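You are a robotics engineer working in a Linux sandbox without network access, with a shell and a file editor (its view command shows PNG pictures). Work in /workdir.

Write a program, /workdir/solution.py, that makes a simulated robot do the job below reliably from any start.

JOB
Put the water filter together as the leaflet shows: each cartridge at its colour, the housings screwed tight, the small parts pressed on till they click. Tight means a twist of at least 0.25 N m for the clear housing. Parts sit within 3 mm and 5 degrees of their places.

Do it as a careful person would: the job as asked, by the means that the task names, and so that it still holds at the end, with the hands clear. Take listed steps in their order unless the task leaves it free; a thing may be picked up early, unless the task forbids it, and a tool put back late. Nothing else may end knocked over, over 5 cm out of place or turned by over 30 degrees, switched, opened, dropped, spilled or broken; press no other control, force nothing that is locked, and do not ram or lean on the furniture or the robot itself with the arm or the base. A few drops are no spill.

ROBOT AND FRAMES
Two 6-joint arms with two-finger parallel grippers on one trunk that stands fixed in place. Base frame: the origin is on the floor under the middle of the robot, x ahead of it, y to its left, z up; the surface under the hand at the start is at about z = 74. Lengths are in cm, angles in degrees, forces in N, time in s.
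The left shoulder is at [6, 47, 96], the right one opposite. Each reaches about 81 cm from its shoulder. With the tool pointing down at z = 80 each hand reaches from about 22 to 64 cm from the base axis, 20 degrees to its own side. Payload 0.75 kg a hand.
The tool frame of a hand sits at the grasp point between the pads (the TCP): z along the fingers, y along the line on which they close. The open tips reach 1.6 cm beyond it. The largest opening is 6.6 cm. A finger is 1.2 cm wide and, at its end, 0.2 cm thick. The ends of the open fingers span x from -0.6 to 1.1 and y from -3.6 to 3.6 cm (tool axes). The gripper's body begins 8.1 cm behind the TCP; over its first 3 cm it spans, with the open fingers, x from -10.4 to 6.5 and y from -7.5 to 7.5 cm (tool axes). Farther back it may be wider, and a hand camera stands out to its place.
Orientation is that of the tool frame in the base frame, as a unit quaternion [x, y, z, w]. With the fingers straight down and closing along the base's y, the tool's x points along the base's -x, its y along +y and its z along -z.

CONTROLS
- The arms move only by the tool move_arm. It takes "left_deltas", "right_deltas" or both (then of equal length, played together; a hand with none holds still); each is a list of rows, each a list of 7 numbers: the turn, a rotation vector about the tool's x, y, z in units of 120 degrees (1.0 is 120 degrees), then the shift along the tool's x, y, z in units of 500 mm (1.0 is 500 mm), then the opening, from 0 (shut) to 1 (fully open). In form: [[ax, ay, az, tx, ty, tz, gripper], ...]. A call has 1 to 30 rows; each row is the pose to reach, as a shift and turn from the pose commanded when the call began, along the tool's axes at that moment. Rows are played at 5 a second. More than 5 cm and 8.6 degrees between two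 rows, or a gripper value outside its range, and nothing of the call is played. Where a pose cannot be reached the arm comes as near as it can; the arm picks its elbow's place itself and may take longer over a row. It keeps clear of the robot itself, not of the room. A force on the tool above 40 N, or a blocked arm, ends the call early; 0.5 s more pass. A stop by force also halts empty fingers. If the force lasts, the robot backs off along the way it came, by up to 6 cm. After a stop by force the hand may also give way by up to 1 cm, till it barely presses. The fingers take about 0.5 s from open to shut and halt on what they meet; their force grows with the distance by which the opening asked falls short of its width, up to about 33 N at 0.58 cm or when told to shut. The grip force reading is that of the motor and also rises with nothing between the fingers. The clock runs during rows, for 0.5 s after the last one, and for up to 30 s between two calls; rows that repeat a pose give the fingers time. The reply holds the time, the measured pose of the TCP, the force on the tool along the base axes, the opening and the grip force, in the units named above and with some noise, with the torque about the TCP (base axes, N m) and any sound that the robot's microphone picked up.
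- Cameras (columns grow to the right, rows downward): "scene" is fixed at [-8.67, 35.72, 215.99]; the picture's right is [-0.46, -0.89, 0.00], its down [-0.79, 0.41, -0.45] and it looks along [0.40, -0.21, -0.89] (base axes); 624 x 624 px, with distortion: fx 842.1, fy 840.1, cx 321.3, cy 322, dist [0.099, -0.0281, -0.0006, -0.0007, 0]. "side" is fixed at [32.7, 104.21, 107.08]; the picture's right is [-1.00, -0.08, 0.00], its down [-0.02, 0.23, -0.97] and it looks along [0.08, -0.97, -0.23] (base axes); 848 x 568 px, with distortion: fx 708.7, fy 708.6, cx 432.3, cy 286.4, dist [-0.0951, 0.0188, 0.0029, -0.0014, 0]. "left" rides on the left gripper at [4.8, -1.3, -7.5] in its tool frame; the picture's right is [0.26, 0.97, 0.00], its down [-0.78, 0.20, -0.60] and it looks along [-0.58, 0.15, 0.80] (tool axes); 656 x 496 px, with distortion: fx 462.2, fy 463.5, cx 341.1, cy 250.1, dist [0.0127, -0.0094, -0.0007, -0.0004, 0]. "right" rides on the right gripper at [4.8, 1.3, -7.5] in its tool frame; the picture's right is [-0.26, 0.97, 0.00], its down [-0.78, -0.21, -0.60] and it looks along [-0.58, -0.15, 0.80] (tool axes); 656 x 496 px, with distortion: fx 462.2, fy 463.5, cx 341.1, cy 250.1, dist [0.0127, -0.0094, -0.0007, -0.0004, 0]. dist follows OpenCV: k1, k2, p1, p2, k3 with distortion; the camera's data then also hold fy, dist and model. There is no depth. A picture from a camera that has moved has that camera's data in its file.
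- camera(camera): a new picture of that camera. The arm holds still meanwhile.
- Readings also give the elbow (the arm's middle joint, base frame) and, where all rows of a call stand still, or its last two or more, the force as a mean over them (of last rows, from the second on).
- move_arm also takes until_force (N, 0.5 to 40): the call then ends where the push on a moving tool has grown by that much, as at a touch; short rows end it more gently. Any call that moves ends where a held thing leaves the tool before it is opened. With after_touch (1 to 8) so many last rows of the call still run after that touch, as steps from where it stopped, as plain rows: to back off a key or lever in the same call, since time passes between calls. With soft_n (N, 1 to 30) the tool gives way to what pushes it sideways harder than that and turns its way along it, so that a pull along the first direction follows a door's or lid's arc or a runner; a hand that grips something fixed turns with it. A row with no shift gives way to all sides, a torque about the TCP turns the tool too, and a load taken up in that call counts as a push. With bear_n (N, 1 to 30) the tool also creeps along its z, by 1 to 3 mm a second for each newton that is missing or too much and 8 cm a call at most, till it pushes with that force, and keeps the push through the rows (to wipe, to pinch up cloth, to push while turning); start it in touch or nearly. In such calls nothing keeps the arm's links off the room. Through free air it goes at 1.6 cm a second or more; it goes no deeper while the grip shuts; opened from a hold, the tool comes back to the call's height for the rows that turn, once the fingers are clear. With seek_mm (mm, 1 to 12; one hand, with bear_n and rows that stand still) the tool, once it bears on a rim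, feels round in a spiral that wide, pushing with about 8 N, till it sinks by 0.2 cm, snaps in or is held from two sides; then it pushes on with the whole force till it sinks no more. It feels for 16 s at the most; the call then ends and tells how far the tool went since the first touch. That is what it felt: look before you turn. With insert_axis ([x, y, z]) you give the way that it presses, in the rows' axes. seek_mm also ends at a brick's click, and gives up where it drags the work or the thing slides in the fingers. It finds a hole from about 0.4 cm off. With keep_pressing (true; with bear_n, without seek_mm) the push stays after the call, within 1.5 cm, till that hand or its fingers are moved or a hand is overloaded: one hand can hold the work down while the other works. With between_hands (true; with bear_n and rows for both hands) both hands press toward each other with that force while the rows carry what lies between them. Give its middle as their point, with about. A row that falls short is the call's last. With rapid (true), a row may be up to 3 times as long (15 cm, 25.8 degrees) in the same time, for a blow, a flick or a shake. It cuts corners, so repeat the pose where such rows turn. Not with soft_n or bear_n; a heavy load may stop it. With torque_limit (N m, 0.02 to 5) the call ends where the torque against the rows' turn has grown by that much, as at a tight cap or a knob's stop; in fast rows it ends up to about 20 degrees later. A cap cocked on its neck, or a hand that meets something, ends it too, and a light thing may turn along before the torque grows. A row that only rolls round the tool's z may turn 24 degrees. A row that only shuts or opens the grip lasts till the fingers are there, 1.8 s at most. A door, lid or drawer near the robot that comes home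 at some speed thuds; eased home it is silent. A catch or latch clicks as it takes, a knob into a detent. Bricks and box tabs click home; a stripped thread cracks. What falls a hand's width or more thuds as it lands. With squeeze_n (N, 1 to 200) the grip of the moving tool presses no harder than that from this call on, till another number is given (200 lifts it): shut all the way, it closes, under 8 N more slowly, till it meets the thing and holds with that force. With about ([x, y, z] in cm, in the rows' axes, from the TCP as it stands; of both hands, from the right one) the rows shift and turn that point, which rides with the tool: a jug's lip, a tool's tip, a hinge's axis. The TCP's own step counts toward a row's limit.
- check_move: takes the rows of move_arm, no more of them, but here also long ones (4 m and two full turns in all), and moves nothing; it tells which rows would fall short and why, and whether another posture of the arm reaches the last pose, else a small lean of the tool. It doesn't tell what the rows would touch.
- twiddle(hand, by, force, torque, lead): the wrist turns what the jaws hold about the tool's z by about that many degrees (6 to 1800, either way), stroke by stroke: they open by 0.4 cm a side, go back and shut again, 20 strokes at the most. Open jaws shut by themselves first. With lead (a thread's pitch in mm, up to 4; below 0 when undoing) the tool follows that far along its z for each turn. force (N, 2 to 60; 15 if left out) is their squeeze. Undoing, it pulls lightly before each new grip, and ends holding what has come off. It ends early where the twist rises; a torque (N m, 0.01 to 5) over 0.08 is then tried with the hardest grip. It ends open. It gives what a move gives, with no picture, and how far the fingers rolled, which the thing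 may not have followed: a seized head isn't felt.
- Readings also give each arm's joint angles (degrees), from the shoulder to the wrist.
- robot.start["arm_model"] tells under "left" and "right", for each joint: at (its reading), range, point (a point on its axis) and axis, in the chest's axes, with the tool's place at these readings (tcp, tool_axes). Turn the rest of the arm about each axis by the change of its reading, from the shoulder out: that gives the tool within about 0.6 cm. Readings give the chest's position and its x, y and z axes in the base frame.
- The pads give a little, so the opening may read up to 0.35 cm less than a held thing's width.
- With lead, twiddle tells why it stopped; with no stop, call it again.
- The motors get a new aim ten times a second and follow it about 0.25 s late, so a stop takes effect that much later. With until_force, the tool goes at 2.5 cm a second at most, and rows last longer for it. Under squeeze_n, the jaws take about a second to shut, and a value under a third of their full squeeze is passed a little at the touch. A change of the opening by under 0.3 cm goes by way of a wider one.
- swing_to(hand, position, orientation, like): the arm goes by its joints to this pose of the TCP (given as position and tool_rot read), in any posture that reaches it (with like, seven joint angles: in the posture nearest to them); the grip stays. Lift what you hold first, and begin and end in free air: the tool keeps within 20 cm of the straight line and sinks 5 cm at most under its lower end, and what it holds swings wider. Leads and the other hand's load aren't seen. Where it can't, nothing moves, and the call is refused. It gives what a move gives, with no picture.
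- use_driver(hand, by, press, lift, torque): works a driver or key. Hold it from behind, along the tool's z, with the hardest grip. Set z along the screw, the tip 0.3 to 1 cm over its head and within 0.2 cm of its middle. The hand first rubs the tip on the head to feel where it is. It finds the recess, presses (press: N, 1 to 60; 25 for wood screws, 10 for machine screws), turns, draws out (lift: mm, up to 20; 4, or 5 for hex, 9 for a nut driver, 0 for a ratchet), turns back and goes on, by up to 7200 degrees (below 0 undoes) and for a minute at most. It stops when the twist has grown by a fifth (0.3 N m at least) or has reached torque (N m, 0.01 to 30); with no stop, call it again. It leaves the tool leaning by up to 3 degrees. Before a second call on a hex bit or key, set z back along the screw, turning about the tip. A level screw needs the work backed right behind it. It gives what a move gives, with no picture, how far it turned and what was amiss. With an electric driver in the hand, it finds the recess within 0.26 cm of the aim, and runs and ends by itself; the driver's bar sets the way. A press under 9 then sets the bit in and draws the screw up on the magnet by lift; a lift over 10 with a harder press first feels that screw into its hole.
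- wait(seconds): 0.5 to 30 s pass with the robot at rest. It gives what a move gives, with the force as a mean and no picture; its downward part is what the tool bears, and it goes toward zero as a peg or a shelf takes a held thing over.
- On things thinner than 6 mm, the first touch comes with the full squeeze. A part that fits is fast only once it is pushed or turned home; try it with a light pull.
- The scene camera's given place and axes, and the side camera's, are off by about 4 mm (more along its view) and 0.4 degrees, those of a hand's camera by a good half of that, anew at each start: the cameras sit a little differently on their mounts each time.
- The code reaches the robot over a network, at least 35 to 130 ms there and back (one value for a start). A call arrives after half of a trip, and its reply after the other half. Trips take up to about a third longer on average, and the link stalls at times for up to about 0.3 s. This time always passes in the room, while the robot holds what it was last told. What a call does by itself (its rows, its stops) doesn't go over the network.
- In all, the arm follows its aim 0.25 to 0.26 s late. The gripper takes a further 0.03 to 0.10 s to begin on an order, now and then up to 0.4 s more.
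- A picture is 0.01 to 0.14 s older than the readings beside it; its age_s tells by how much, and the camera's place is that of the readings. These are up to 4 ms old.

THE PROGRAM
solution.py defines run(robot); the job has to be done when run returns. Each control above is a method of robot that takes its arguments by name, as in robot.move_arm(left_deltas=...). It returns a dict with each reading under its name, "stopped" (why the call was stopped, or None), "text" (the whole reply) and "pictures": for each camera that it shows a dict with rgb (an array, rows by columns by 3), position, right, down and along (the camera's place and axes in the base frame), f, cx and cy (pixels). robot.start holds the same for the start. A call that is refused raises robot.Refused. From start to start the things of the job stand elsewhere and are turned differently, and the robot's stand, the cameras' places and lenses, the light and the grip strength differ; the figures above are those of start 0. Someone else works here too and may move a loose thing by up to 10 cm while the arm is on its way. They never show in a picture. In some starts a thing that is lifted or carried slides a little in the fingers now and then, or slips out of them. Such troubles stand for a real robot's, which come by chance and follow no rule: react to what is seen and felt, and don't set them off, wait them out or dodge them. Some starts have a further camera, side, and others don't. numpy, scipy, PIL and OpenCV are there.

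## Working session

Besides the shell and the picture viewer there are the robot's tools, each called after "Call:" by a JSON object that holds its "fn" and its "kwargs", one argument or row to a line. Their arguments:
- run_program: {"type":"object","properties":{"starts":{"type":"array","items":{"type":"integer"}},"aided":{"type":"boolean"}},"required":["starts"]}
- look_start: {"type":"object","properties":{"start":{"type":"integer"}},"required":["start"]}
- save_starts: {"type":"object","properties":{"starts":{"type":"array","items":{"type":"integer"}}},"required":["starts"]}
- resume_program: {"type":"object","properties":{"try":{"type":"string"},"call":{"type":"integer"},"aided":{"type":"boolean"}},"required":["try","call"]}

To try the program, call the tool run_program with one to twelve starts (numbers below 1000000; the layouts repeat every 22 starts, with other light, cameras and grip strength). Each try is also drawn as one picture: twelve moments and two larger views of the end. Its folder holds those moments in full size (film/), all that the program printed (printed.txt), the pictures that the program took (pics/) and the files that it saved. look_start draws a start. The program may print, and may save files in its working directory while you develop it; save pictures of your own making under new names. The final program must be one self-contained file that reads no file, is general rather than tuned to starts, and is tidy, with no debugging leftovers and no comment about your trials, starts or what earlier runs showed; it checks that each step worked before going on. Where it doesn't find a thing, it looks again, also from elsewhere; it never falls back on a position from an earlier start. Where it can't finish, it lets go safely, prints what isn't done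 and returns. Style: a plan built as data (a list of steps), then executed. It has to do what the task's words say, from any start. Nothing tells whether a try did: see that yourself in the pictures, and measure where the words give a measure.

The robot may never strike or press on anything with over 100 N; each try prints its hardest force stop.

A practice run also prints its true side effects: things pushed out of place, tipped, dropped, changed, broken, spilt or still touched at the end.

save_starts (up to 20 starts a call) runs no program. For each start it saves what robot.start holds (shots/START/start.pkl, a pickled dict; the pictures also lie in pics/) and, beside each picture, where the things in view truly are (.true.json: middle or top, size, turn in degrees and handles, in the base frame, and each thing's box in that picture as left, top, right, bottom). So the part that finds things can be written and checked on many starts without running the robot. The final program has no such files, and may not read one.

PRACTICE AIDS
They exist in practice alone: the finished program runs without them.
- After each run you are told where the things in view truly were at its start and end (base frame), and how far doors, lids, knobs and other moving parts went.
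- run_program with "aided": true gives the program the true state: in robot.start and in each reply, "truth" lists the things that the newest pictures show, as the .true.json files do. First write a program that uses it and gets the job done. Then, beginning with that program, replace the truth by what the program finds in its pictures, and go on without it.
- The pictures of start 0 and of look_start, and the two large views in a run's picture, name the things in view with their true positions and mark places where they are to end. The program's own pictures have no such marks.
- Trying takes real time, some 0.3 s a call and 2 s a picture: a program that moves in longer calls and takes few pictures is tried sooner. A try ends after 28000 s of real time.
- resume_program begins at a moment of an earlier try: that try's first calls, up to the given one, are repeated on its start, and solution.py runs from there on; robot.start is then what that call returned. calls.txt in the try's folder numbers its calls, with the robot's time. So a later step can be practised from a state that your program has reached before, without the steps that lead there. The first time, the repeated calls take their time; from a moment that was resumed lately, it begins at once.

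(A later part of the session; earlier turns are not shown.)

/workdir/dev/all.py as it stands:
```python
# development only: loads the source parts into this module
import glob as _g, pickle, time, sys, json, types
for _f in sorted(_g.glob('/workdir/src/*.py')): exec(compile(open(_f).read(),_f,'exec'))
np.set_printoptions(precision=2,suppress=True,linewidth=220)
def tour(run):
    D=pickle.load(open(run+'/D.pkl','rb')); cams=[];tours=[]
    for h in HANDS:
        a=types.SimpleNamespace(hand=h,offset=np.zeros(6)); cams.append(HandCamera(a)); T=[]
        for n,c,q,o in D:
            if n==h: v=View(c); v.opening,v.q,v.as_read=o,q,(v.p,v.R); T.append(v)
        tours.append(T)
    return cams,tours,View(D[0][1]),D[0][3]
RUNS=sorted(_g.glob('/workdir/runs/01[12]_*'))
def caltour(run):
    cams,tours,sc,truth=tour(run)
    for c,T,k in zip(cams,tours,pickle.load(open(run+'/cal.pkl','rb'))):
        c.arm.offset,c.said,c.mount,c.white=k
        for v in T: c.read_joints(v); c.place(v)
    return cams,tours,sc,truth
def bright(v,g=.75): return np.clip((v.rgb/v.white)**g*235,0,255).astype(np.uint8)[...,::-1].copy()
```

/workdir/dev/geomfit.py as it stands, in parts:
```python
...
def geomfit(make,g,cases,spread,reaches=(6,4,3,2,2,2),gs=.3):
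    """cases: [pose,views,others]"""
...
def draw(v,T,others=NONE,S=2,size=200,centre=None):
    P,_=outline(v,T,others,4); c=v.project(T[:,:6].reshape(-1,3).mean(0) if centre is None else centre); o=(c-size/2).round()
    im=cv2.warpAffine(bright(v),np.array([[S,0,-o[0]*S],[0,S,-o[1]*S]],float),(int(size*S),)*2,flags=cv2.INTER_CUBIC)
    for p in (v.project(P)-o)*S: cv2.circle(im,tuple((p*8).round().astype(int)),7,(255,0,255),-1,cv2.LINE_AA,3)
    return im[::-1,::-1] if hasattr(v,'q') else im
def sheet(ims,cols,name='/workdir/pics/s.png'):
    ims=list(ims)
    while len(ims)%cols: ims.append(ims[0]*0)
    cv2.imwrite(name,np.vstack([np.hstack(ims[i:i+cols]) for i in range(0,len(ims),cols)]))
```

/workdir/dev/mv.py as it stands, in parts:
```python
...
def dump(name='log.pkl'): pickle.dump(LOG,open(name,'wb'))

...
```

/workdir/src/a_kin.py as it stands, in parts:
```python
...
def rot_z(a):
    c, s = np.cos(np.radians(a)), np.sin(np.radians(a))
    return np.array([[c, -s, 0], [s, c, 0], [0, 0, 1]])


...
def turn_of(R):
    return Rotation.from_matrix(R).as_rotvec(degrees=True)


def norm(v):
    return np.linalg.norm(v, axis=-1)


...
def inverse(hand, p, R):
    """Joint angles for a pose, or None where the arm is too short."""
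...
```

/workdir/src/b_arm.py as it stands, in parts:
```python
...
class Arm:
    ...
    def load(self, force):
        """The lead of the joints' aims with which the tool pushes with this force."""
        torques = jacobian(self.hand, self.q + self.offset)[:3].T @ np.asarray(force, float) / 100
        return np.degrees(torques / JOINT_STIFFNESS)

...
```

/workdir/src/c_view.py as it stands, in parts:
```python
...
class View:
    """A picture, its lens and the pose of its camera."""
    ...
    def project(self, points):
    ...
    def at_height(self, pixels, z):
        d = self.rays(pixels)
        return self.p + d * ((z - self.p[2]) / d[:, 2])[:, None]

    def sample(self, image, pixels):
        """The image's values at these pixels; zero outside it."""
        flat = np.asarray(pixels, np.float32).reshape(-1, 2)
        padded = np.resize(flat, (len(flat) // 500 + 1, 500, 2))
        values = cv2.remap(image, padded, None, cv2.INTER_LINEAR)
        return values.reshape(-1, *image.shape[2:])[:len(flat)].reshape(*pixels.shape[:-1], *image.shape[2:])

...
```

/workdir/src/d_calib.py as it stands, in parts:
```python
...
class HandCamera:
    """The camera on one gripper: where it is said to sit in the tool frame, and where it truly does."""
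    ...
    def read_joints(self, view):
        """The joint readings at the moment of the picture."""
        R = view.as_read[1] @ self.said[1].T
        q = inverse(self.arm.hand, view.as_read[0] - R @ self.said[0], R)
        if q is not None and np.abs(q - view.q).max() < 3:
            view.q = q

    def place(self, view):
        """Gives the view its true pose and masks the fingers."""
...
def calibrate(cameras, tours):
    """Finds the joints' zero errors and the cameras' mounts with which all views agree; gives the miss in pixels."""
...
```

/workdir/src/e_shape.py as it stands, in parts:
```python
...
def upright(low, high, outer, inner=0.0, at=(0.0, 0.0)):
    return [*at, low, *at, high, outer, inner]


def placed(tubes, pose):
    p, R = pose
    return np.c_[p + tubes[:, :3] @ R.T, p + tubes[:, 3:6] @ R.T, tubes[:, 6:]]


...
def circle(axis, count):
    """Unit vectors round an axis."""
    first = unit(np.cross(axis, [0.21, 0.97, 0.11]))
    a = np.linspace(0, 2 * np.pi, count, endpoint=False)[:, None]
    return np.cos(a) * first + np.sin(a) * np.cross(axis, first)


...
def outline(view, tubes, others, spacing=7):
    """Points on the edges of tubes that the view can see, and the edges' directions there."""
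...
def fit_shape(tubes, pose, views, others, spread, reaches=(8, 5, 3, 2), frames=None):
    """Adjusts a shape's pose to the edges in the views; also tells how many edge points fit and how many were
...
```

View /workdir/pics/s.png

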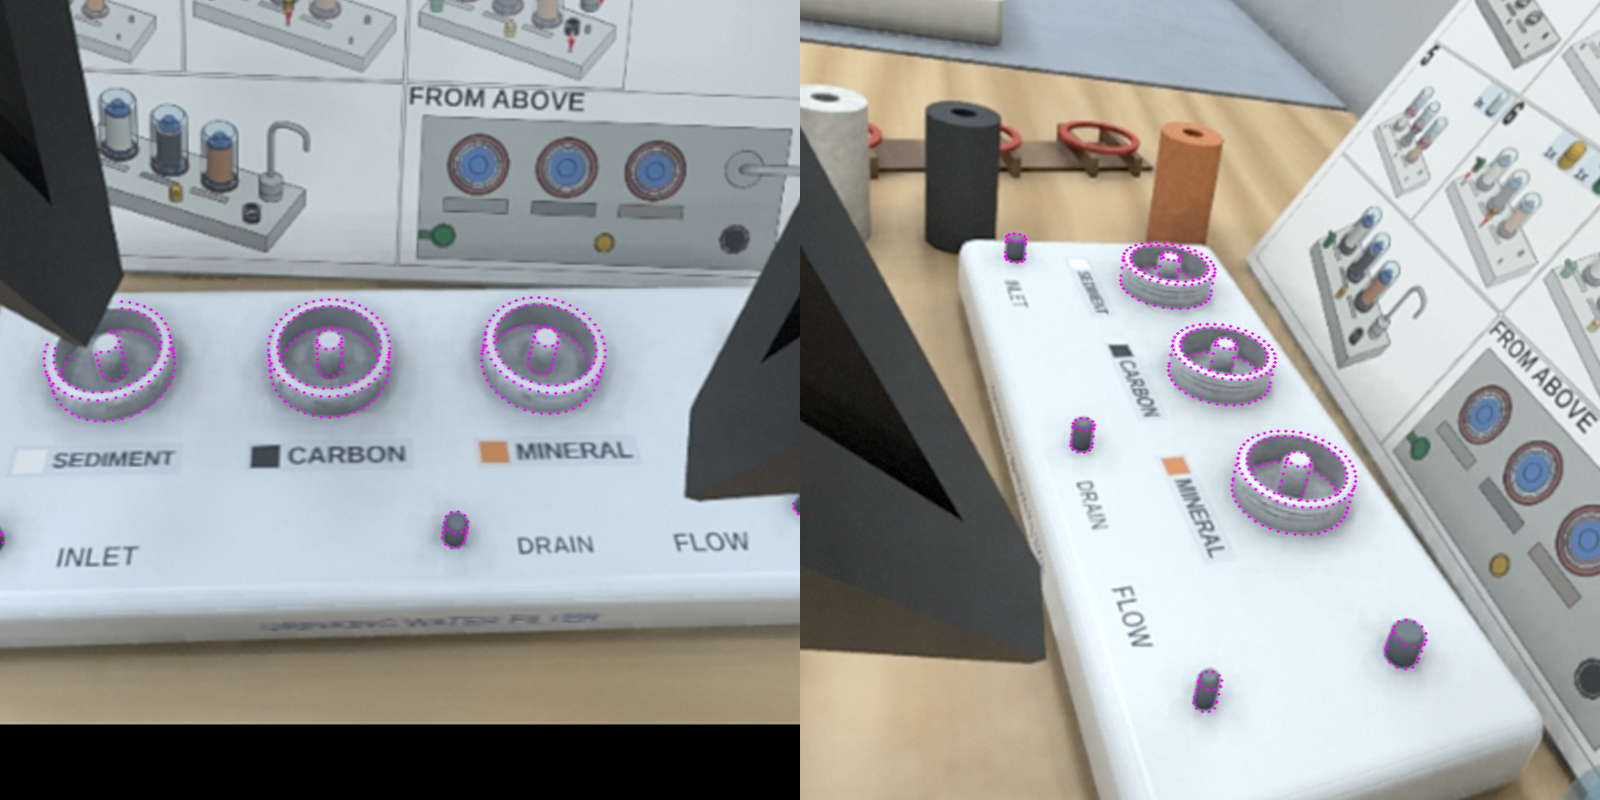

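```bash
cd /workdir/dev; cat > s3.py <<'E'
from geomfit import *
import os
def views(run,h):
    out=[]
    for o in pickle.load(open(f'/workdir/runs/{run}/log.pkl','rb')):
        if 'pic' in o and o['pic'][0]==h:
            v=View(o['pic'][1]); v.opening=o[h+'_opening']; v.as_read=(v.p,v.R); v.q=inverse(h,np.array(o[h+'_position']),Rotation.from_quat(o[h+'_tool_rot']).as_matrix()); out.append(v)
    return out
cams=[HandCamera(types.SimpleNamespace(hand=h,offset=np.zeros(6))) for h in HANDS]
if not os.path.exists('cal3.pkl'):
    T=[views('007_start3',h)[:26:2] for h in HANDS]; print(calibrate(cams,T),[c.arm.offset for c in cams]); pickle.dump([(c.arm.offset,c.said,c.mount,c.white) for c in cams],open('cal3.pkl','wb'))
V=[]
for c,k in zip(cams,pickle.load(open('cal3.pkl','rb'))):
    c.arm.offset,c.said,c.mount,c.white=k; W=views('008_start3',c.arm.hand)[4:]
    for v in W: c.read_joints(v); c.place(v)
    V.append(W)
TR=json.load(open('/workdir/shots/3/pics/000_scene.true.json'))['things']
def crop(v,p,cm,px=400):
    c=v.project(p); size=cm*462/norm(p-v.p); S=px/size; o=c-size/2
    return cv2.warpAffine(bright(v,.8),np.array([[S,0,-o[0]*S],[0,S,-o[1]*S]]),(px,px),flags=cv2.INTER_CUBIC)[::-1,::-1]
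if __name__=='__main__':
    L,R=V; P=lambda *a:np.array(a,float)
    y=R[5].at_height(np.array([[655-226,495-421]]),75)[0]; print(y)
    sheet([crop(L[0],P(47.9,45.4,75.8),9),crop(L[1],P(47.9,45.4,75.8),9),crop(L[2],P(41.2,30.6,75.1),5),crop(L[5],P(41.2,30.6,75.1),5),
     crop(L[7],P(37.9,11.8,75.5),5),crop(L[6],P(37.9,11.8,75.5),5),crop(R[1],P(41.2,-3.2,75.2),5),crop(R[5],y,5),
     crop(R[4],P(34.4,-16.4,78),13),crop(R[5],P(34.4,-16.4,78),13),crop(R[7],P(68,-12.5,82),19),crop(R[7],P(68.2,-12.4,76),6)],4)
E
python3 s3.py
```

```text
0.3031732630975975 [array([-0.57,  0.15,  0.39,  2.9 ,  0.76, -0.38]), array([ 0.43,  0.16,  0.13,  0.5 , -1.58, -4.65])]
[ 27.61 -15.36  75.  ]
```

View /workdir/pics/s.png

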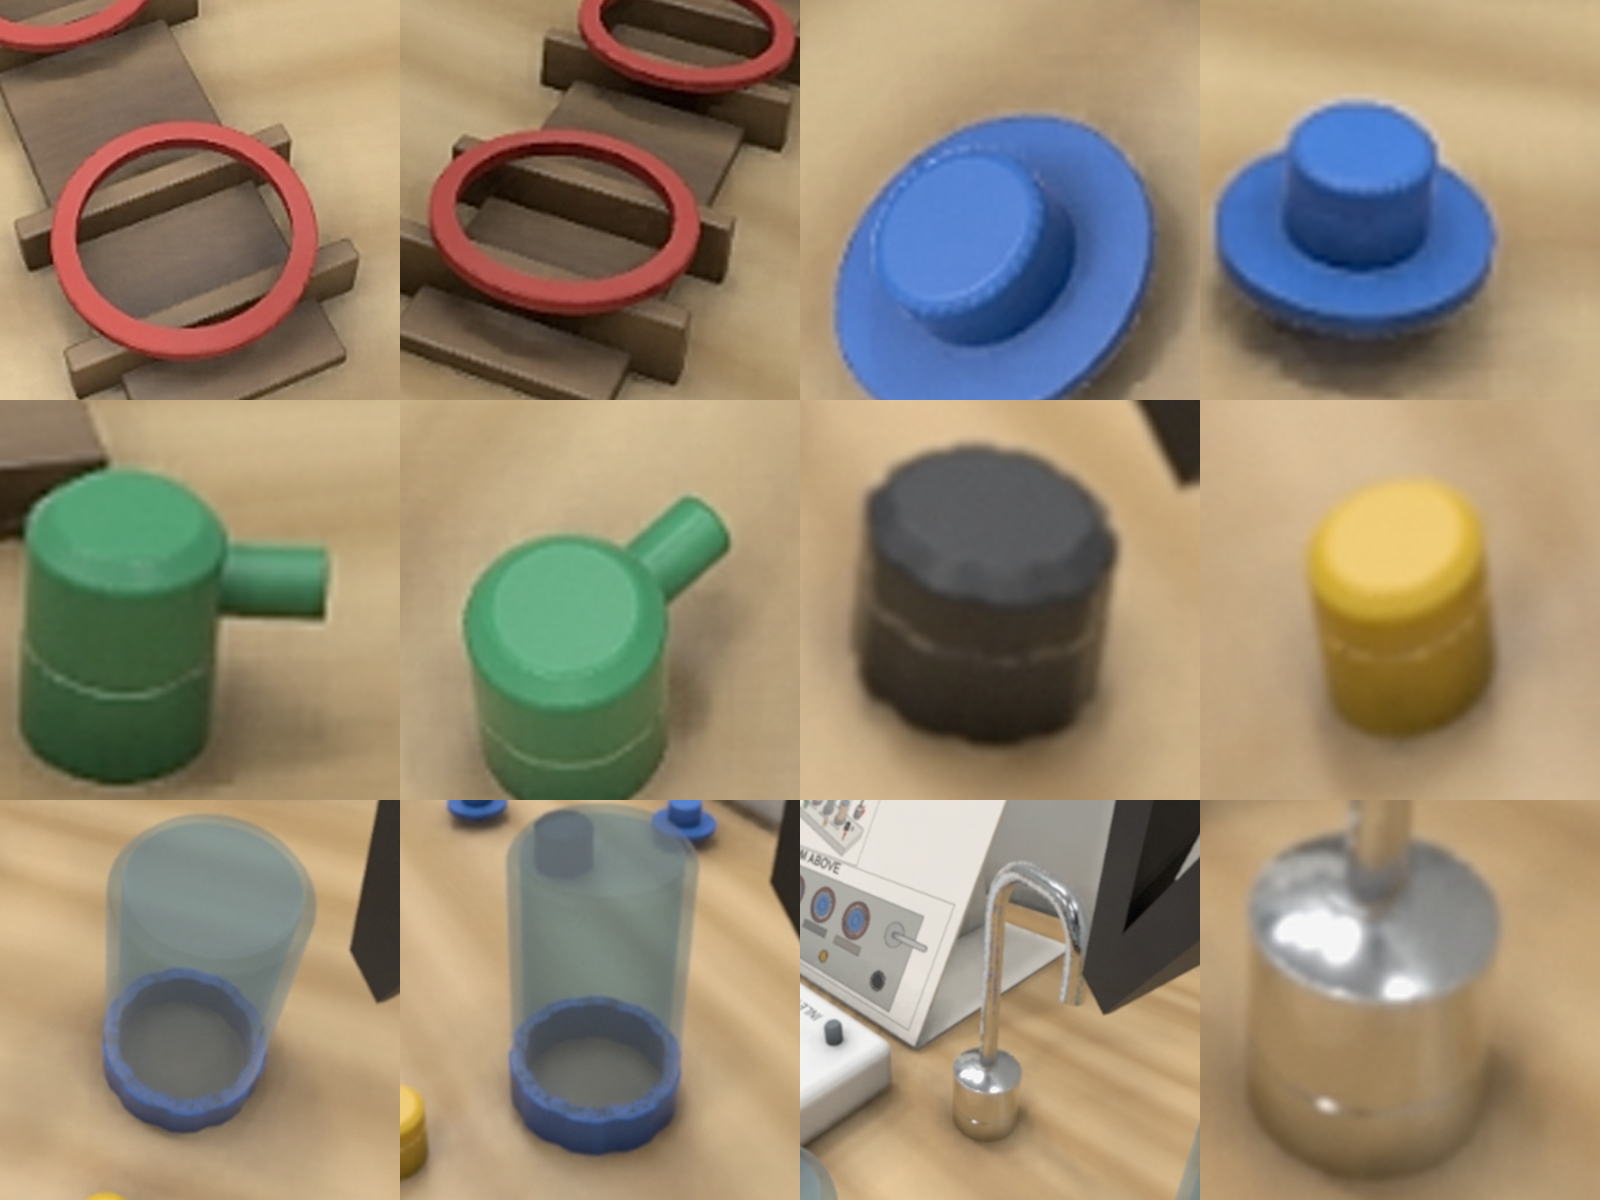

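```bash
cd /workdir/dev; cat > partfit.py <<'E'
from s3 import *
L,R=V
def spout(g):
    r,h,rt,top,rad,end=g; T=[upright(0,h,r),upright(h,top-rad,rt)]
    a=np.radians(np.linspace(180,0,7)); P=np.c_[rad+rad*np.cos(a),0*a,top-rad+rad*np.sin(a)]
    return T+[[*p,*q,rt,0] for p,q in zip(P,P[1:])]+[[*P[-1],2*rad,0,end,rt,0]]
S={'seal':(lambda g:[upright(0,g[2],g[0],g[1])],[2.9,2.45,.4],[(t['centre'][:2],75.6,0) for t in TR if 'seal' in t['name']]),
 'cart':(lambda g:[upright(0,g[2],g[0],g[1])],[1.85,.58,7.8],[(t['centre'][:2],74,0) for t in TR if 'cartr' in t['name']]),
 'cap':(lambda g:[upright(0,.8,g[0]),upright(.8,g[1],g[2]),upright(g[1],g[3],g[4])],[.5,1.1,1.65,2.3,.85],[(t['centre'][:2],74,0) for t in TR if 'end cap' in t['name']]),
 'house':(lambda g:[upright(0,g[0],g[1],g[2]),upright(g[0],g[3],g[4])],[1.6,2.9,2.45,9.6,2.75],[(t['centre'][:2],74,0) for t in TR if 'hous' in t['name']]),
 'knob':(lambda g:[upright(0,g[0],g[1]),upright(g[0],g[2],g[3])],[2.25,1.45,2.5,1.15],[((41.2,-3.2),74,0)]),
 'drain':(lambda g:[upright(0,g[0],g[1]),upright(g[0],g[2],g[3])],[2.0,1.0,2.2,.8],[((27.6,-15.4),74,0)]),
 'elbow':(lambda g:[upright(0,g[0],g[1]),upright(g[0],g[2],g[3]),[g[1],0,g[4],g[5],0,g[4],g[6],0]],[2.85,1.15,3.1,.85,2.3,2.4,.43],[((38.05,12.4),74,-105)]),
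 'spout':(spout,[1.7,3,.48,15.1,3,9.5],[((68.2,-12.4),74,-116)])}
ims=[]
for k,(make,g,ps) in S.items():
    cases=[]
    for xy,z,yaw in ps:
        p=np.r_[xy,z]; W=[v for v in L+R if norm(v.p-p)<40 and (p-v.p)@v.R[:,2]>8]
        pose=fit_shape(np.array(make(np.array(g))),(p,rot_z(yaw)),W,NONE,[.5,.5,.5,.01,.01,5],(14,10,8,6,4,3))[0]; cases.append([pose,W,NONE])
    g,q=geomfit(make,g,cases,[.3,.3,.3,.002,.002,3],(4,3,3,2,2,2),1. if k=='spout' else .3); print(k,g.round(3).tolist(),[(c[0][0]-np.r_[p[0],p[1]]).round(2).tolist() for c,p in zip(cases,ps)],turn_of(cases[0][0][1])[2].round(1))
    T=placed(np.array(make(g)),cases[0][0]); v=max(cases[0][1],key=lambda v:len(outline(v,T,NONE,4)[0])); sz=int({'spout':20,'house':14,'cart':12,'seal':8}.get(k,6)*462/norm(v.p-cases[0][0][0])); ims.append(draw(v,T,S=400/sz,size=sz,centre=T[:,:6].reshape(-1,3).mean(0)-[0,0,4*(k=='spout')])[:399,:399])
sheet(ims,4)
E
python3 partfit.py
```

```text
seal [2.931, 2.393, 0.335] [[-0.14, 0.08, -0.37], [-0.62, 0.6, -0.29], [-0.54, 0.59, -0.33]] -0.5
cart [1.943, 0.671, 7.732] [[-0.43, 0.46, -0.08], [-0.47, 0.54, -0.24], [-0.4, 0.58, -0.29]] -17.5
cap [0.55, 0.8, 1.695, 1.939, 0.868] [[-0.08, 0.39, 0.12], [-0.42, 0.48, 0.11], [-0.14, 0.33, 0.13]] -3.9
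house [1.389, 2.859, 2.45, 9.231, 2.793] [[0.1, 0.28, -0.02], [0.07, 0.47, -0.11], [-0.24, 0.58, 0.08]] -1.0
knob [2.15, 1.461, 2.459, 1.146] [[-0.01, 0.34, -0.09]] -1.8
drain [1.98, 0.971, 2.154, 0.778] [[-0.0, -0.07, -0.01]] 2.4
elbow [2.78, 1.166, 3.071, 0.896, 2.184, 2.396, 0.432] [[-0.21, 0.36, -0.15]] -104.6
spout [1.744, 2.833, 0.399, 14.726, 3.019, 9.075] [[-0.26, 0.36, 0.26]] -111.4
```

View /workdir/pics/s.png

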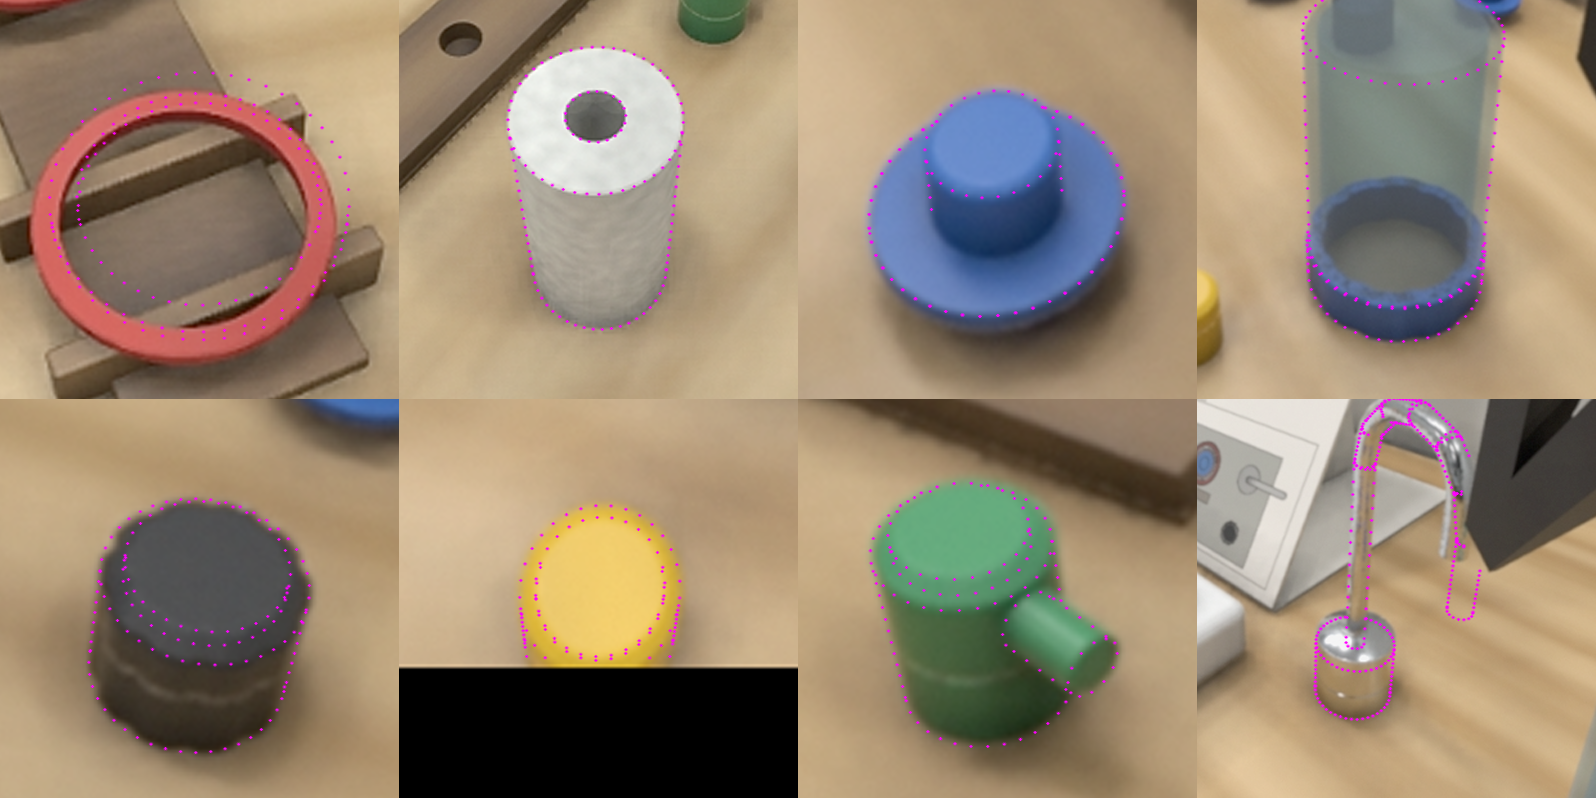

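```bash
cd /workdir/dev; cat > colours.py <<'E'
from geomfit import *
import collections
def chroma(t): t=np.log(np.maximum(t,0)+.02); return np.stack([t[...,0]-t[...,1],t[...,2]-t[...,1],t.max(-1)],-1)
G=np.array([(x,y,74) for x in np.arange(24,70,2.) for y in np.arange(-40,50,2.)])
S=collections.defaultdict(list); RAT=[]
for s in range(40):
    d=pickle.load(open(f'/workdir/shots/{s}/start.pkl','rb')); v=View(d['pictures']['scene']); TR=json.load(open(f'/workdir/shots/{s}/pics/000_scene.true.json'))['things']
    img=v.rgb.astype(np.float32); w=v.sample(img,v.project(G)); w=w[w[:,0]>1.4*w[:,2]]; wood=np.median(w,0)
    b=TR[0]; P=np.r_[b['centre'][:2],77.4]+np.array([(u,k,0) for u in range(-15,16) for k in range(-6,7)])@rot_z(b['yaw']).T; w=v.sample(img,v.project(P)); w=w[w[:,1]>.7*wood[1]]; RAT.append(wood/np.median(w,0))
    v.white=wood/np.array([.88,.68,.45]); C=chroma(v.tones)
    S['wood']+=list(v.sample(C,v.project(G))[::40]); S['base']+=list(v.sample(C,v.project(P))[::40])
    for t in TR[1:]:
        if 'box' not in t: continue
        c=np.array(t['centre']); bx=np.array(t['box']); off=(bx[:2]+bx[2:])/2-v.project(c); n=t['name']
        if 'seal' in n: P=c+circle(UP,8)*2.67
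        elif 'hous' in n: P=c-[0,0,4]+circle(UP,8)*2.65; S['body']+=list(v.sample(C,v.project(c+np.array([[0,0,3]]))+off))
        elif 'cartr' in n: P=c+np.array([[1,0,0],[0,1,0],[-1,0,2],[0,-1,-2]])
        else: P=c+np.array([[0,0,0],[0,0,.7]])
        S[n]+=list(v.sample(C,v.project(P)+off))
print(np.mean(RAT,0),np.std(RAT,0))
for k,x in S.items(): x=np.array(x); print(f'{k:20s}',len(x),*np.percentile(x,[25,50,75],axis=0).T)
from s3 import *
im=np.full((700,1400,3),255,np.uint8)
print('hand')
for h,W in zip(HANDS,V):
    P=np.r_[59.6,10.6,77.2]+np.array([(u,k,0) for u in range(-15,16) for k in range(-6,7)])@rot_z(88).T
    w=np.vstack([v.sample(v.rgb.astype(np.float32),v.project(P))[v.sample(v.clear,v.project(P))>.99] for v in W]); white=np.median(w,0); print(white,W[0].white)
    S=collections.defaultdict(list)
    for v in W:
        v.white=white; v.__dict__.pop('tones',0); C=chroma(v.tones)
        for t in TR0 if 0 else TR[1:]+[dict(name='drain',centre=[27.8,-15.8,75.1]),dict(name='wood',centre=[30,10,74]),dict(name='bar',centre=[44.3,14,75])]:
            c=np.array(t['centre'])+[-.3,.4,-.1]; n=t['name']
            P=c+(circle(UP,8)*2.67 if 'seal' in n else circle(UP,8)*2.65-[0,0,4] if 'hous' in n else np.array([[1,0,0],[0,1,3.5],[-1,0,2],[0,-1,-2]]) if 'cartr' in n else np.array([[0,0,-.5],[0,0,0],[0,0,.9]]))
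            px=v.project(P); S[n]+=list(v.sample(C,px)[(v.sample(v.clear,px)>.99)&((P-v.p)@v.R[:,2]>5)])
    for k,x in S.items():
        if len(x)>3: x=np.array(x); print(f'{k:20s}',len(x),*np.percentile(x,[20,50,80],axis=0).T)
E
python3 colours.py
```

```text
[0.83 0.67 0.49] [0.03 0.02 0.02]
wood                 1040 [0.05 0.23 0.25] [-0.4  -0.36 -0.09] [-0.54 -0.15 -0.05]
base                 440 [0.04 0.04 0.05] [-0.09 -0.09 -0.08] [-0.08  0.06  0.11]
red seal             960 [0.78 0.83 0.86] [-0.24 -0.22 -0.2 ] [-0.33 -0.25 -0.18]
sediment cartridge   152 [0.07 0.08 0.1 ] [-0.19 -0.15 -0.14] [-0.41 -0.06  0.1 ]
blue end cap         234 [-0.36 -0.32 -0.25] [0.37 0.41 0.45] [-0.24 -0.18 -0.13]
carbon cartridge     152 [0.02 0.04 0.06] [-0.09 -0.07 -0.05] [-1.69 -1.31 -1.19]
mineral cartridge    160 [0.57 0.59 0.63] [-0.64 -0.57 -0.54] [-0.43 -0.17 -0.03]
body                 118 [-0.09 -0.07 -0.02] [-0.09 -0.06 -0.  ] [-0.78 -0.68 -0.61]
clear housing        944 [-0.08 -0.01  0.04] [-0.03  0.03  0.09] [-0.93 -0.79 -0.7 ]
swan neck spout      78 [0.08 0.18 0.25] [-0.41 -0.28 -0.13] [-0.59 -0.29 -0.12]
flow knob            80 [0.03 0.04 0.05] [-0.07 -0.06 -0.05] [-1.14 -0.98 -0.94]
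green inlet elbow    74 [-0.54 -0.5  -0.44] [-0.44 -0.42 -0.4 ] [-0.42 -0.37 -0.29]
hand
[192.88 200.73 204.66] [209. 209. 209.]
red seal             74 [0.42 0.69 0.91] [-0.28 -0.22 -0.12] [-0.53 -0.28 -0.09]
sediment cartridge   22 [0.02 0.09 0.11] [-0.16 -0.13 -0.05] [-0.46 -0.4   0.05]
blue end cap         36 [-0.7  -0.56 -0.49] [0.55 0.63 0.68] [-0.84 -0.57 -0.09]
carbon cartridge     21 [-0.01  0.05  0.06] [-0.06 -0.04  0.02] [-1.78 -1.72 -1.68]
mineral cartridge    22 [0.48 0.56 0.6 ] [-0.56 -0.48 -0.41] [-0.72 -0.49 -0.05]
clear housing        46 [-0.38 -0.19 -0.11] [0.16 0.29 0.51] [-0.99 -0.88 -0.78]
swan neck spout      6 [0.04 0.05 0.06] [-0.09 -0.07 -0.07] [-0.72 -0.63 -0.55]
flow knob            9 [-0.01  0.1   0.14] [-0.16 -0.09  0.04] [-1.64 -1.58 -1.22]
green inlet elbow    15 [-0.7  -0.56 -0.42] [-0.59 -0.43 -0.37] [-1.1  -0.58 -0.33]
wood                 10 [0.18 0.18 0.19] [-0.33 -0.31 -0.29] [-0.17 -0.15 -0.14]
bar                  17 [0.23 0.25 0.36] [-0.55 -0.33 -0.25] [-1.86 -1.46 -0.68]
[219.18 219.43 218.17] [241. 241. 241.]
red seal             118 [0.19 0.42 0.68] [-0.31 -0.24 -0.15] [-0.93 -0.37 -0.22]
sediment cartridge   17 [0.05 0.1  0.1 ] [-0.16 -0.16 -0.08] [-0.49 -0.36 -0.33]
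blue end cap         58 [-0.62 -0.53 -0.45] [0.53 0.63 0.67] [-0.84 -0.64 -0.11]
carbon cartridge     21 [-0.    0.05  0.06] [-0.06 -0.04  0.02] [-1.74 -1.68 -1.59]
mineral cartridge    20 [0.09 0.55 0.58] [-0.54 -0.5  -0.03] [-0.58 -0.44 -0.3 ]
clear housing        79 [-0.24 -0.11 -0.06] [0.12 0.21 0.43] [-1.1  -0.96 -0.65]
swan neck spout      6 [0.21 0.23 0.24] [-0.4  -0.39 -0.35] [-0.23 -0.2  -0.18]
flow knob            23 [-0.1 -0.   0.1] [-0.14  0.02  0.05] [-1.47 -1.07 -0.89]
green inlet elbow    18 [-0.66 -0.52 -0.43] [-0.53 -0.48 -0.41] [-1.32 -1.04 -0.75]
drain                12 [0.21 0.24 0.35] [-1.36 -1.1  -0.8 ] [-0.52 -0.06  0.15]
wood                 15 [0.18 0.18 0.18] [-0.3  -0.3  -0.29] [-0.08 -0.04 -0.01]
bar                  21 [0.2  0.23 0.33] [-0.5  -0.26 -0.22] [-1.62 -0.7  -0.41]
```

```bash
cd /workdir; ls; ls src dev runs; wc -l src/*.py; cat src/a_kin.py src/b_arm.py
```

```text
dev
pics
runs
shots
solution.py
src
start0
tbl.py
dev:
__pycache__
all.py
ba.py
basefit.py
cal.py
cal3.pkl
colours.py
fingers.pkl
fingers.py
fingers2.py
fit.py
fit2.py
geo.py
geomfit.py
grip.py
hook.py
kin.py
lay.py
mv.py
partfit.py
plot.py
s3.py
sheet.py

runs:
002_start1
004_start0
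005_start0
006_start0
007_start3
008_start3
009_start25
009_start3
009_start47
010_start25
010_start3
011_start0
012_start1
012_start11
012_start2
012_start8
012_start9

src:
a_kin.py
b_arm.py
c_view.py
d_calib.py
e_shape.py
  111 src/a_kin.py
  125 src/b_arm.py
   84 src/c_view.py
  167 src/d_calib.py
   99 src/e_shape.py
  586 total
import copy
import functools
import itertools

import cv2
import numpy as np
from scipy.linalg import block_diag
from scipy.sparse import coo_matrix
from scipy.sparse.csgraph import connected_components
from scipy.spatial.transform import Rotation

# ---------------------------------------------------------------- kinematics
# Lengths are in cm, angles in degrees, forces in N. A pose is (position, rotation matrix).

TABLE = 74.0
UP = np.array([0.0, 0.0, 1.0])
HANDS = ("left", "right")
UPPER_ARM, ARM_CRANK, FOREARM, TOOL_LENGTH = 30.594, 11.31, 30.0, 20.0
JOINT_LOW = np.array([-150.0, -60.0, 16.0, -100.0, 6.0, -168.0])
JOINT_HIGH = np.array([150.0, 68.0, 160.0, 100.0, 122.0, 168.0])
JOINT_STOP = np.array([170.0, 69.8, 168.0, 170.0, 126.0, 169.8])
JOINT_STIFFNESS = np.array([43.0, 265.0, 227.0, 10.0, 37.0, 10.4])  # N m per rad
FULL_OPENING = 6.6


def rot_z(a):
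    c, s = np.cos(np.radians(a)), np.sin(np.radians(a))
    return np.array([[c, -s, 0], [s, c, 0], [0, 0, 1]])


def rot_y(a):
    c, s = np.cos(np.radians(a)), np.sin(np.radians(a))
    return np.array([[c, 0, s], [0, 1, 0], [-s, 0, c]])


def rot_vec(v):
    return cv2.Rodrigues(np.radians(np.asarray(v, float)))[0]


def turn_of(R):
    return Rotation.from_matrix(R).as_rotvec(degrees=True)


def norm(v):
    return np.linalg.norm(v, axis=-1)


def wrap(a):
    return (a + 180.0) % 360.0 - 180.0


def bearing(v):
    return np.degrees(np.arctan2(v[1], v[0]))


def heading(a):
    return rot_z(a)[:, 0]


def tool_rot(azimuth, tilt=0.0):
    """Fingers down, then swung up by tilt toward the azimuth; they close level, the camera is below."""
    return rot_z(azimuth) @ rot_y(180.0 - tilt)


def shoulder(hand):
    return np.array([6.0, 47.0 if hand == "left" else -47.0, 96.0])


def chain(hand, q):
    """The tool's pose, and a point and the axis of each joint."""
    s = shoulder(hand)
    waist = rot_z(q[0])
    elbow = s + UPPER_ARM * (waist @ rot_y(q[1] + ARM_CRANK))[:, 2]
    fore = waist @ rot_y(q[1] + q[2])
    wrist = elbow + FOREARM * fore[:, 2]
    rolled = fore @ rot_z(q[3])
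    bent = rolled @ rot_y(q[4])
    R = bent @ rot_z(q[5])
    points = np.array([s, s, elbow, wrist, wrist, wrist])
    axes = np.array([UP, waist[:, 1], waist[:, 1], fore[:, 2], rolled[:, 1], bent[:, 2]])
    return wrist + TOOL_LENGTH * R[:, 2], R, points, axes


def forward(hand, q):
    return chain(hand, q)[:2]


def jacobian(hand, q):
    """Shift (cm) and turn (rad) of the tool for one radian of each joint."""
    p, _, points, axes = chain(hand, q)
    return np.vstack([np.cross(axes, p - points).T, axes.T])


def inverse(hand, p, R):
    """Joint angles for a pose, or None where the arm is too short."""
    w = p - TOOL_LENGTH * R[:, 2] - shoulder(hand)
    out = np.hypot(w[0], w[1])
    cosine = (out ** 2 + w[2] ** 2 - UPPER_ARM ** 2 - FOREARM ** 2) / (2 * UPPER_ARM * FOREARM)
    if abs(cosine) > 1:
        return None
    bend = np.arccos(cosine)
    lean = np.arctan2(out, w[2]) - np.arctan2(FOREARM * np.sin(bend), UPPER_ARM + FOREARM * cosine)
    q0, q1, q2 = bearing(w), np.degrees(lean) - ARM_CRANK, np.degrees(bend) + ARM_CRANK
    M = (rot_z(q0) @ rot_y(q1 + q2)).T @ R
    wrist = np.degrees([np.arctan2(M[1, 2], M[0, 2]), np.arccos(np.clip(M[2, 2], -1, 1)),
                        np.arctan2(M[2, 1], -M[2, 0])])
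    return np.r_[q0, q1, q2, wrist]


class Trouble(Exception):
    """A step did not work as it should."""


# ---------------------------------------------------------------- one arm

class Arm:
    """Moves one arm in true poses: the joints' zero errors, their sag and their friction are allowed for."""

    def __init__(self, robot, hand):
        self.robot, self.hand = robot, hand
        self.offset = np.zeros(6)  # true joint angles less their readings
        self.bias = np.zeros(6)  # what the model of sag and friction has been seen to miss
        self.way = np.zeros(6)  # the side from which each joint last arrived
        self.sounds = []
        self.read(robot.start)
        self.aim = self.q.copy()
        self.grip = 1.0

    def read(self, reply):
        j = reply[self.hand + "_joint angles"]
        side = -1.0 if self.hand == "left" else 1.0
        q = np.array([side * j[0], j[1], j[3], side * j[4], j[5], side * j[6]])
        J = np.radians(jacobian(self.hand, q)[:3])
        miss = np.array(reply[self.hand + "_position"]) - forward(self.hand, q)[0]
        self.q = q + J.T @ np.linalg.solve(J @ J.T + 0.1 * np.eye(3), miss)
        self.opening = reply[self.hand + "_opening"]
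        self.force = np.array(reply[self.hand + "_contact_force"])
        self.torque = np.array(reply[self.hand + "_torque"])

    @property
    def pose(self):
        return forward(self.hand, self.q + self.offset)

    def solve(self, p, R):
        """The readings at which the tool truly has this pose, or None if they are out of range."""
        q = inverse(self.hand, np.asarray(p, float), R)
        if q is None:
            return None
        q = q - self.offset
        return q if np.all(q >= JOINT_LOW) and np.all(q <= JOINT_HIGH) else None

    def aim_for(self, q, way):
        """The aim that brings the joints to q against gravity and friction."""
        out = norm((chain(self.hand, q)[2][3] - shoulder(self.hand))[:2])
        sag = np.array([0, 0.0265 * out, 0.35, 0, 0.004 * out, 0])
        slack = np.array([0.17, 0.2 + 0.0125 * out, 0.32, 0.13, 0.12, 0.08])
        return q - sag + way * slack + self.bias

    def swing(self, p, R):
        """Goes through free air to a pose as read, after which the command is known exactly."""
        self.read(self.robot.swing_to(hand=self.hand, position=[float(v) for v in p],
                                      orientation=Rotation.from_matrix(R).as_quat().tolist()))
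        self.aim, self.bias = inverse(self.hand, p, R), np.zeros(6)

    def send(self, aims, grip=None, **options):
        """Plays a row for each set of joint aims, more where they lie far apart; tells if all were played."""
        self.grip = self.grip if grip is None else grip
        steps, last = [], self.aim
        for aim in aims:
            aim = np.minimum(aim, JOINT_STOP)
            steps += self.arc(last, aim, 4.8, 8.2)
            last = aim
        for k in range(0, len(steps), 30):
            p0, R0 = forward(self.hand, self.aim)
            poses = [forward(self.hand, aim) for aim in steps[k:k + 30]]
            rows = [[float(v) for v in (*turn_of(R0.T @ R) / 120, *R0.T @ (p - p0) / 50, self.grip)]
                    for p, R in poses]
            reply = self.robot.move_arm(**{self.hand + "_deltas": rows}, **options)
            self.read(reply)
            self.sounds += [line for line in reply["text"].splitlines() if "sound" in line]
            if reply["stopped"]:
                self.aim = self.q.copy()
                return False
            self.aim = steps[k:k + 30][-1]
        return True

    def follow(self, path, rest=0, **options):
        """Follows a list of joint readings, a row each, with the aim kept ahead by the friction."""
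        aims, last = [], self.q
        for q in path:
            self.way = np.clip(0.5 * self.way + (q - last) / 0.12, -1, 1)
            aims.append(self.aim_for(q, self.way))
            last = q
        return self.send(aims + aims[-1:] * rest, **options)

    def line(self, start, end, step=3.8, turn=6.5):
        """Joint readings along a straight line between two poses, or None if it leaves the arm's reach."""
        (p0, R0), (p1, R1) = start, end
        v = turn_of(R0.T @ R1)
        count = int(np.ceil(max(norm(p1 - p0) / step, norm(v) / turn, 1)))
        path = [self.solve(p0 + (p1 - p0) * t, R0 @ rot_vec(v * t)) for t in np.arange(1, count + 1) / count]
        return None if any(q is None for q in path) else path

    def arc(self, q0, q1, step=3.8, turn=6.5):
        """Joint readings that run evenly from one posture to another."""
        marks = np.linspace(0, 1, 2 + int(np.abs(q1 - q0).max() / 4))
        poses = [forward(self.hand, q0 + (q1 - q0) * t) for t in marks]
        cost = [max(norm(b[0] - a[0]) / step, norm(turn_of(a[1].T @ b[1])) / turn) + 1e-6
                for a, b in itertools.pairwise(poses)]
        done = np.r_[0, np.cumsum(cost)]
        count = int(np.ceil(done[-1]))
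        return [q0 + (q1 - q0) * t for t in np.interp(np.arange(1, count + 1) / count * done[-1], done, marks)]

    def error(self, p, R):
        here, turned = self.pose
        return p - here, turn_of(R @ turned.T)

    def settle(self, p, R, across=0.09, height=0.2, tries=4):
        """Corrects the pose in free air till it is within the tolerances."""
        q = self.solve(p, R)
        for _ in range(tries):
            shift, turn = self.error(p, R)
            if q is None or norm(shift[:2]) < across and abs(shift[2]) < height and norm(turn) < 1.0:
                return
            miss = q - self.q
            self.bias += 0.5 * miss
            self.way = np.where(np.abs(miss) > 0.1, np.sign(miss), self.way)
            self.send([self.aim_for(q, self.way)] * 2)

    def load(self, force):
        """The lead of the joints' aims with which the tool pushes with this force."""
        torques = jacobian(self.hand, self.q + self.offset)[:3].T @ np.asarray(force, float) / 100
        return np.degrees(torques / JOINT_STIFFNESS)

    def set_grip(self, width, **options):
        self.send([self.aim], min(width / FULL_OPENING, 1.0), **options)
```

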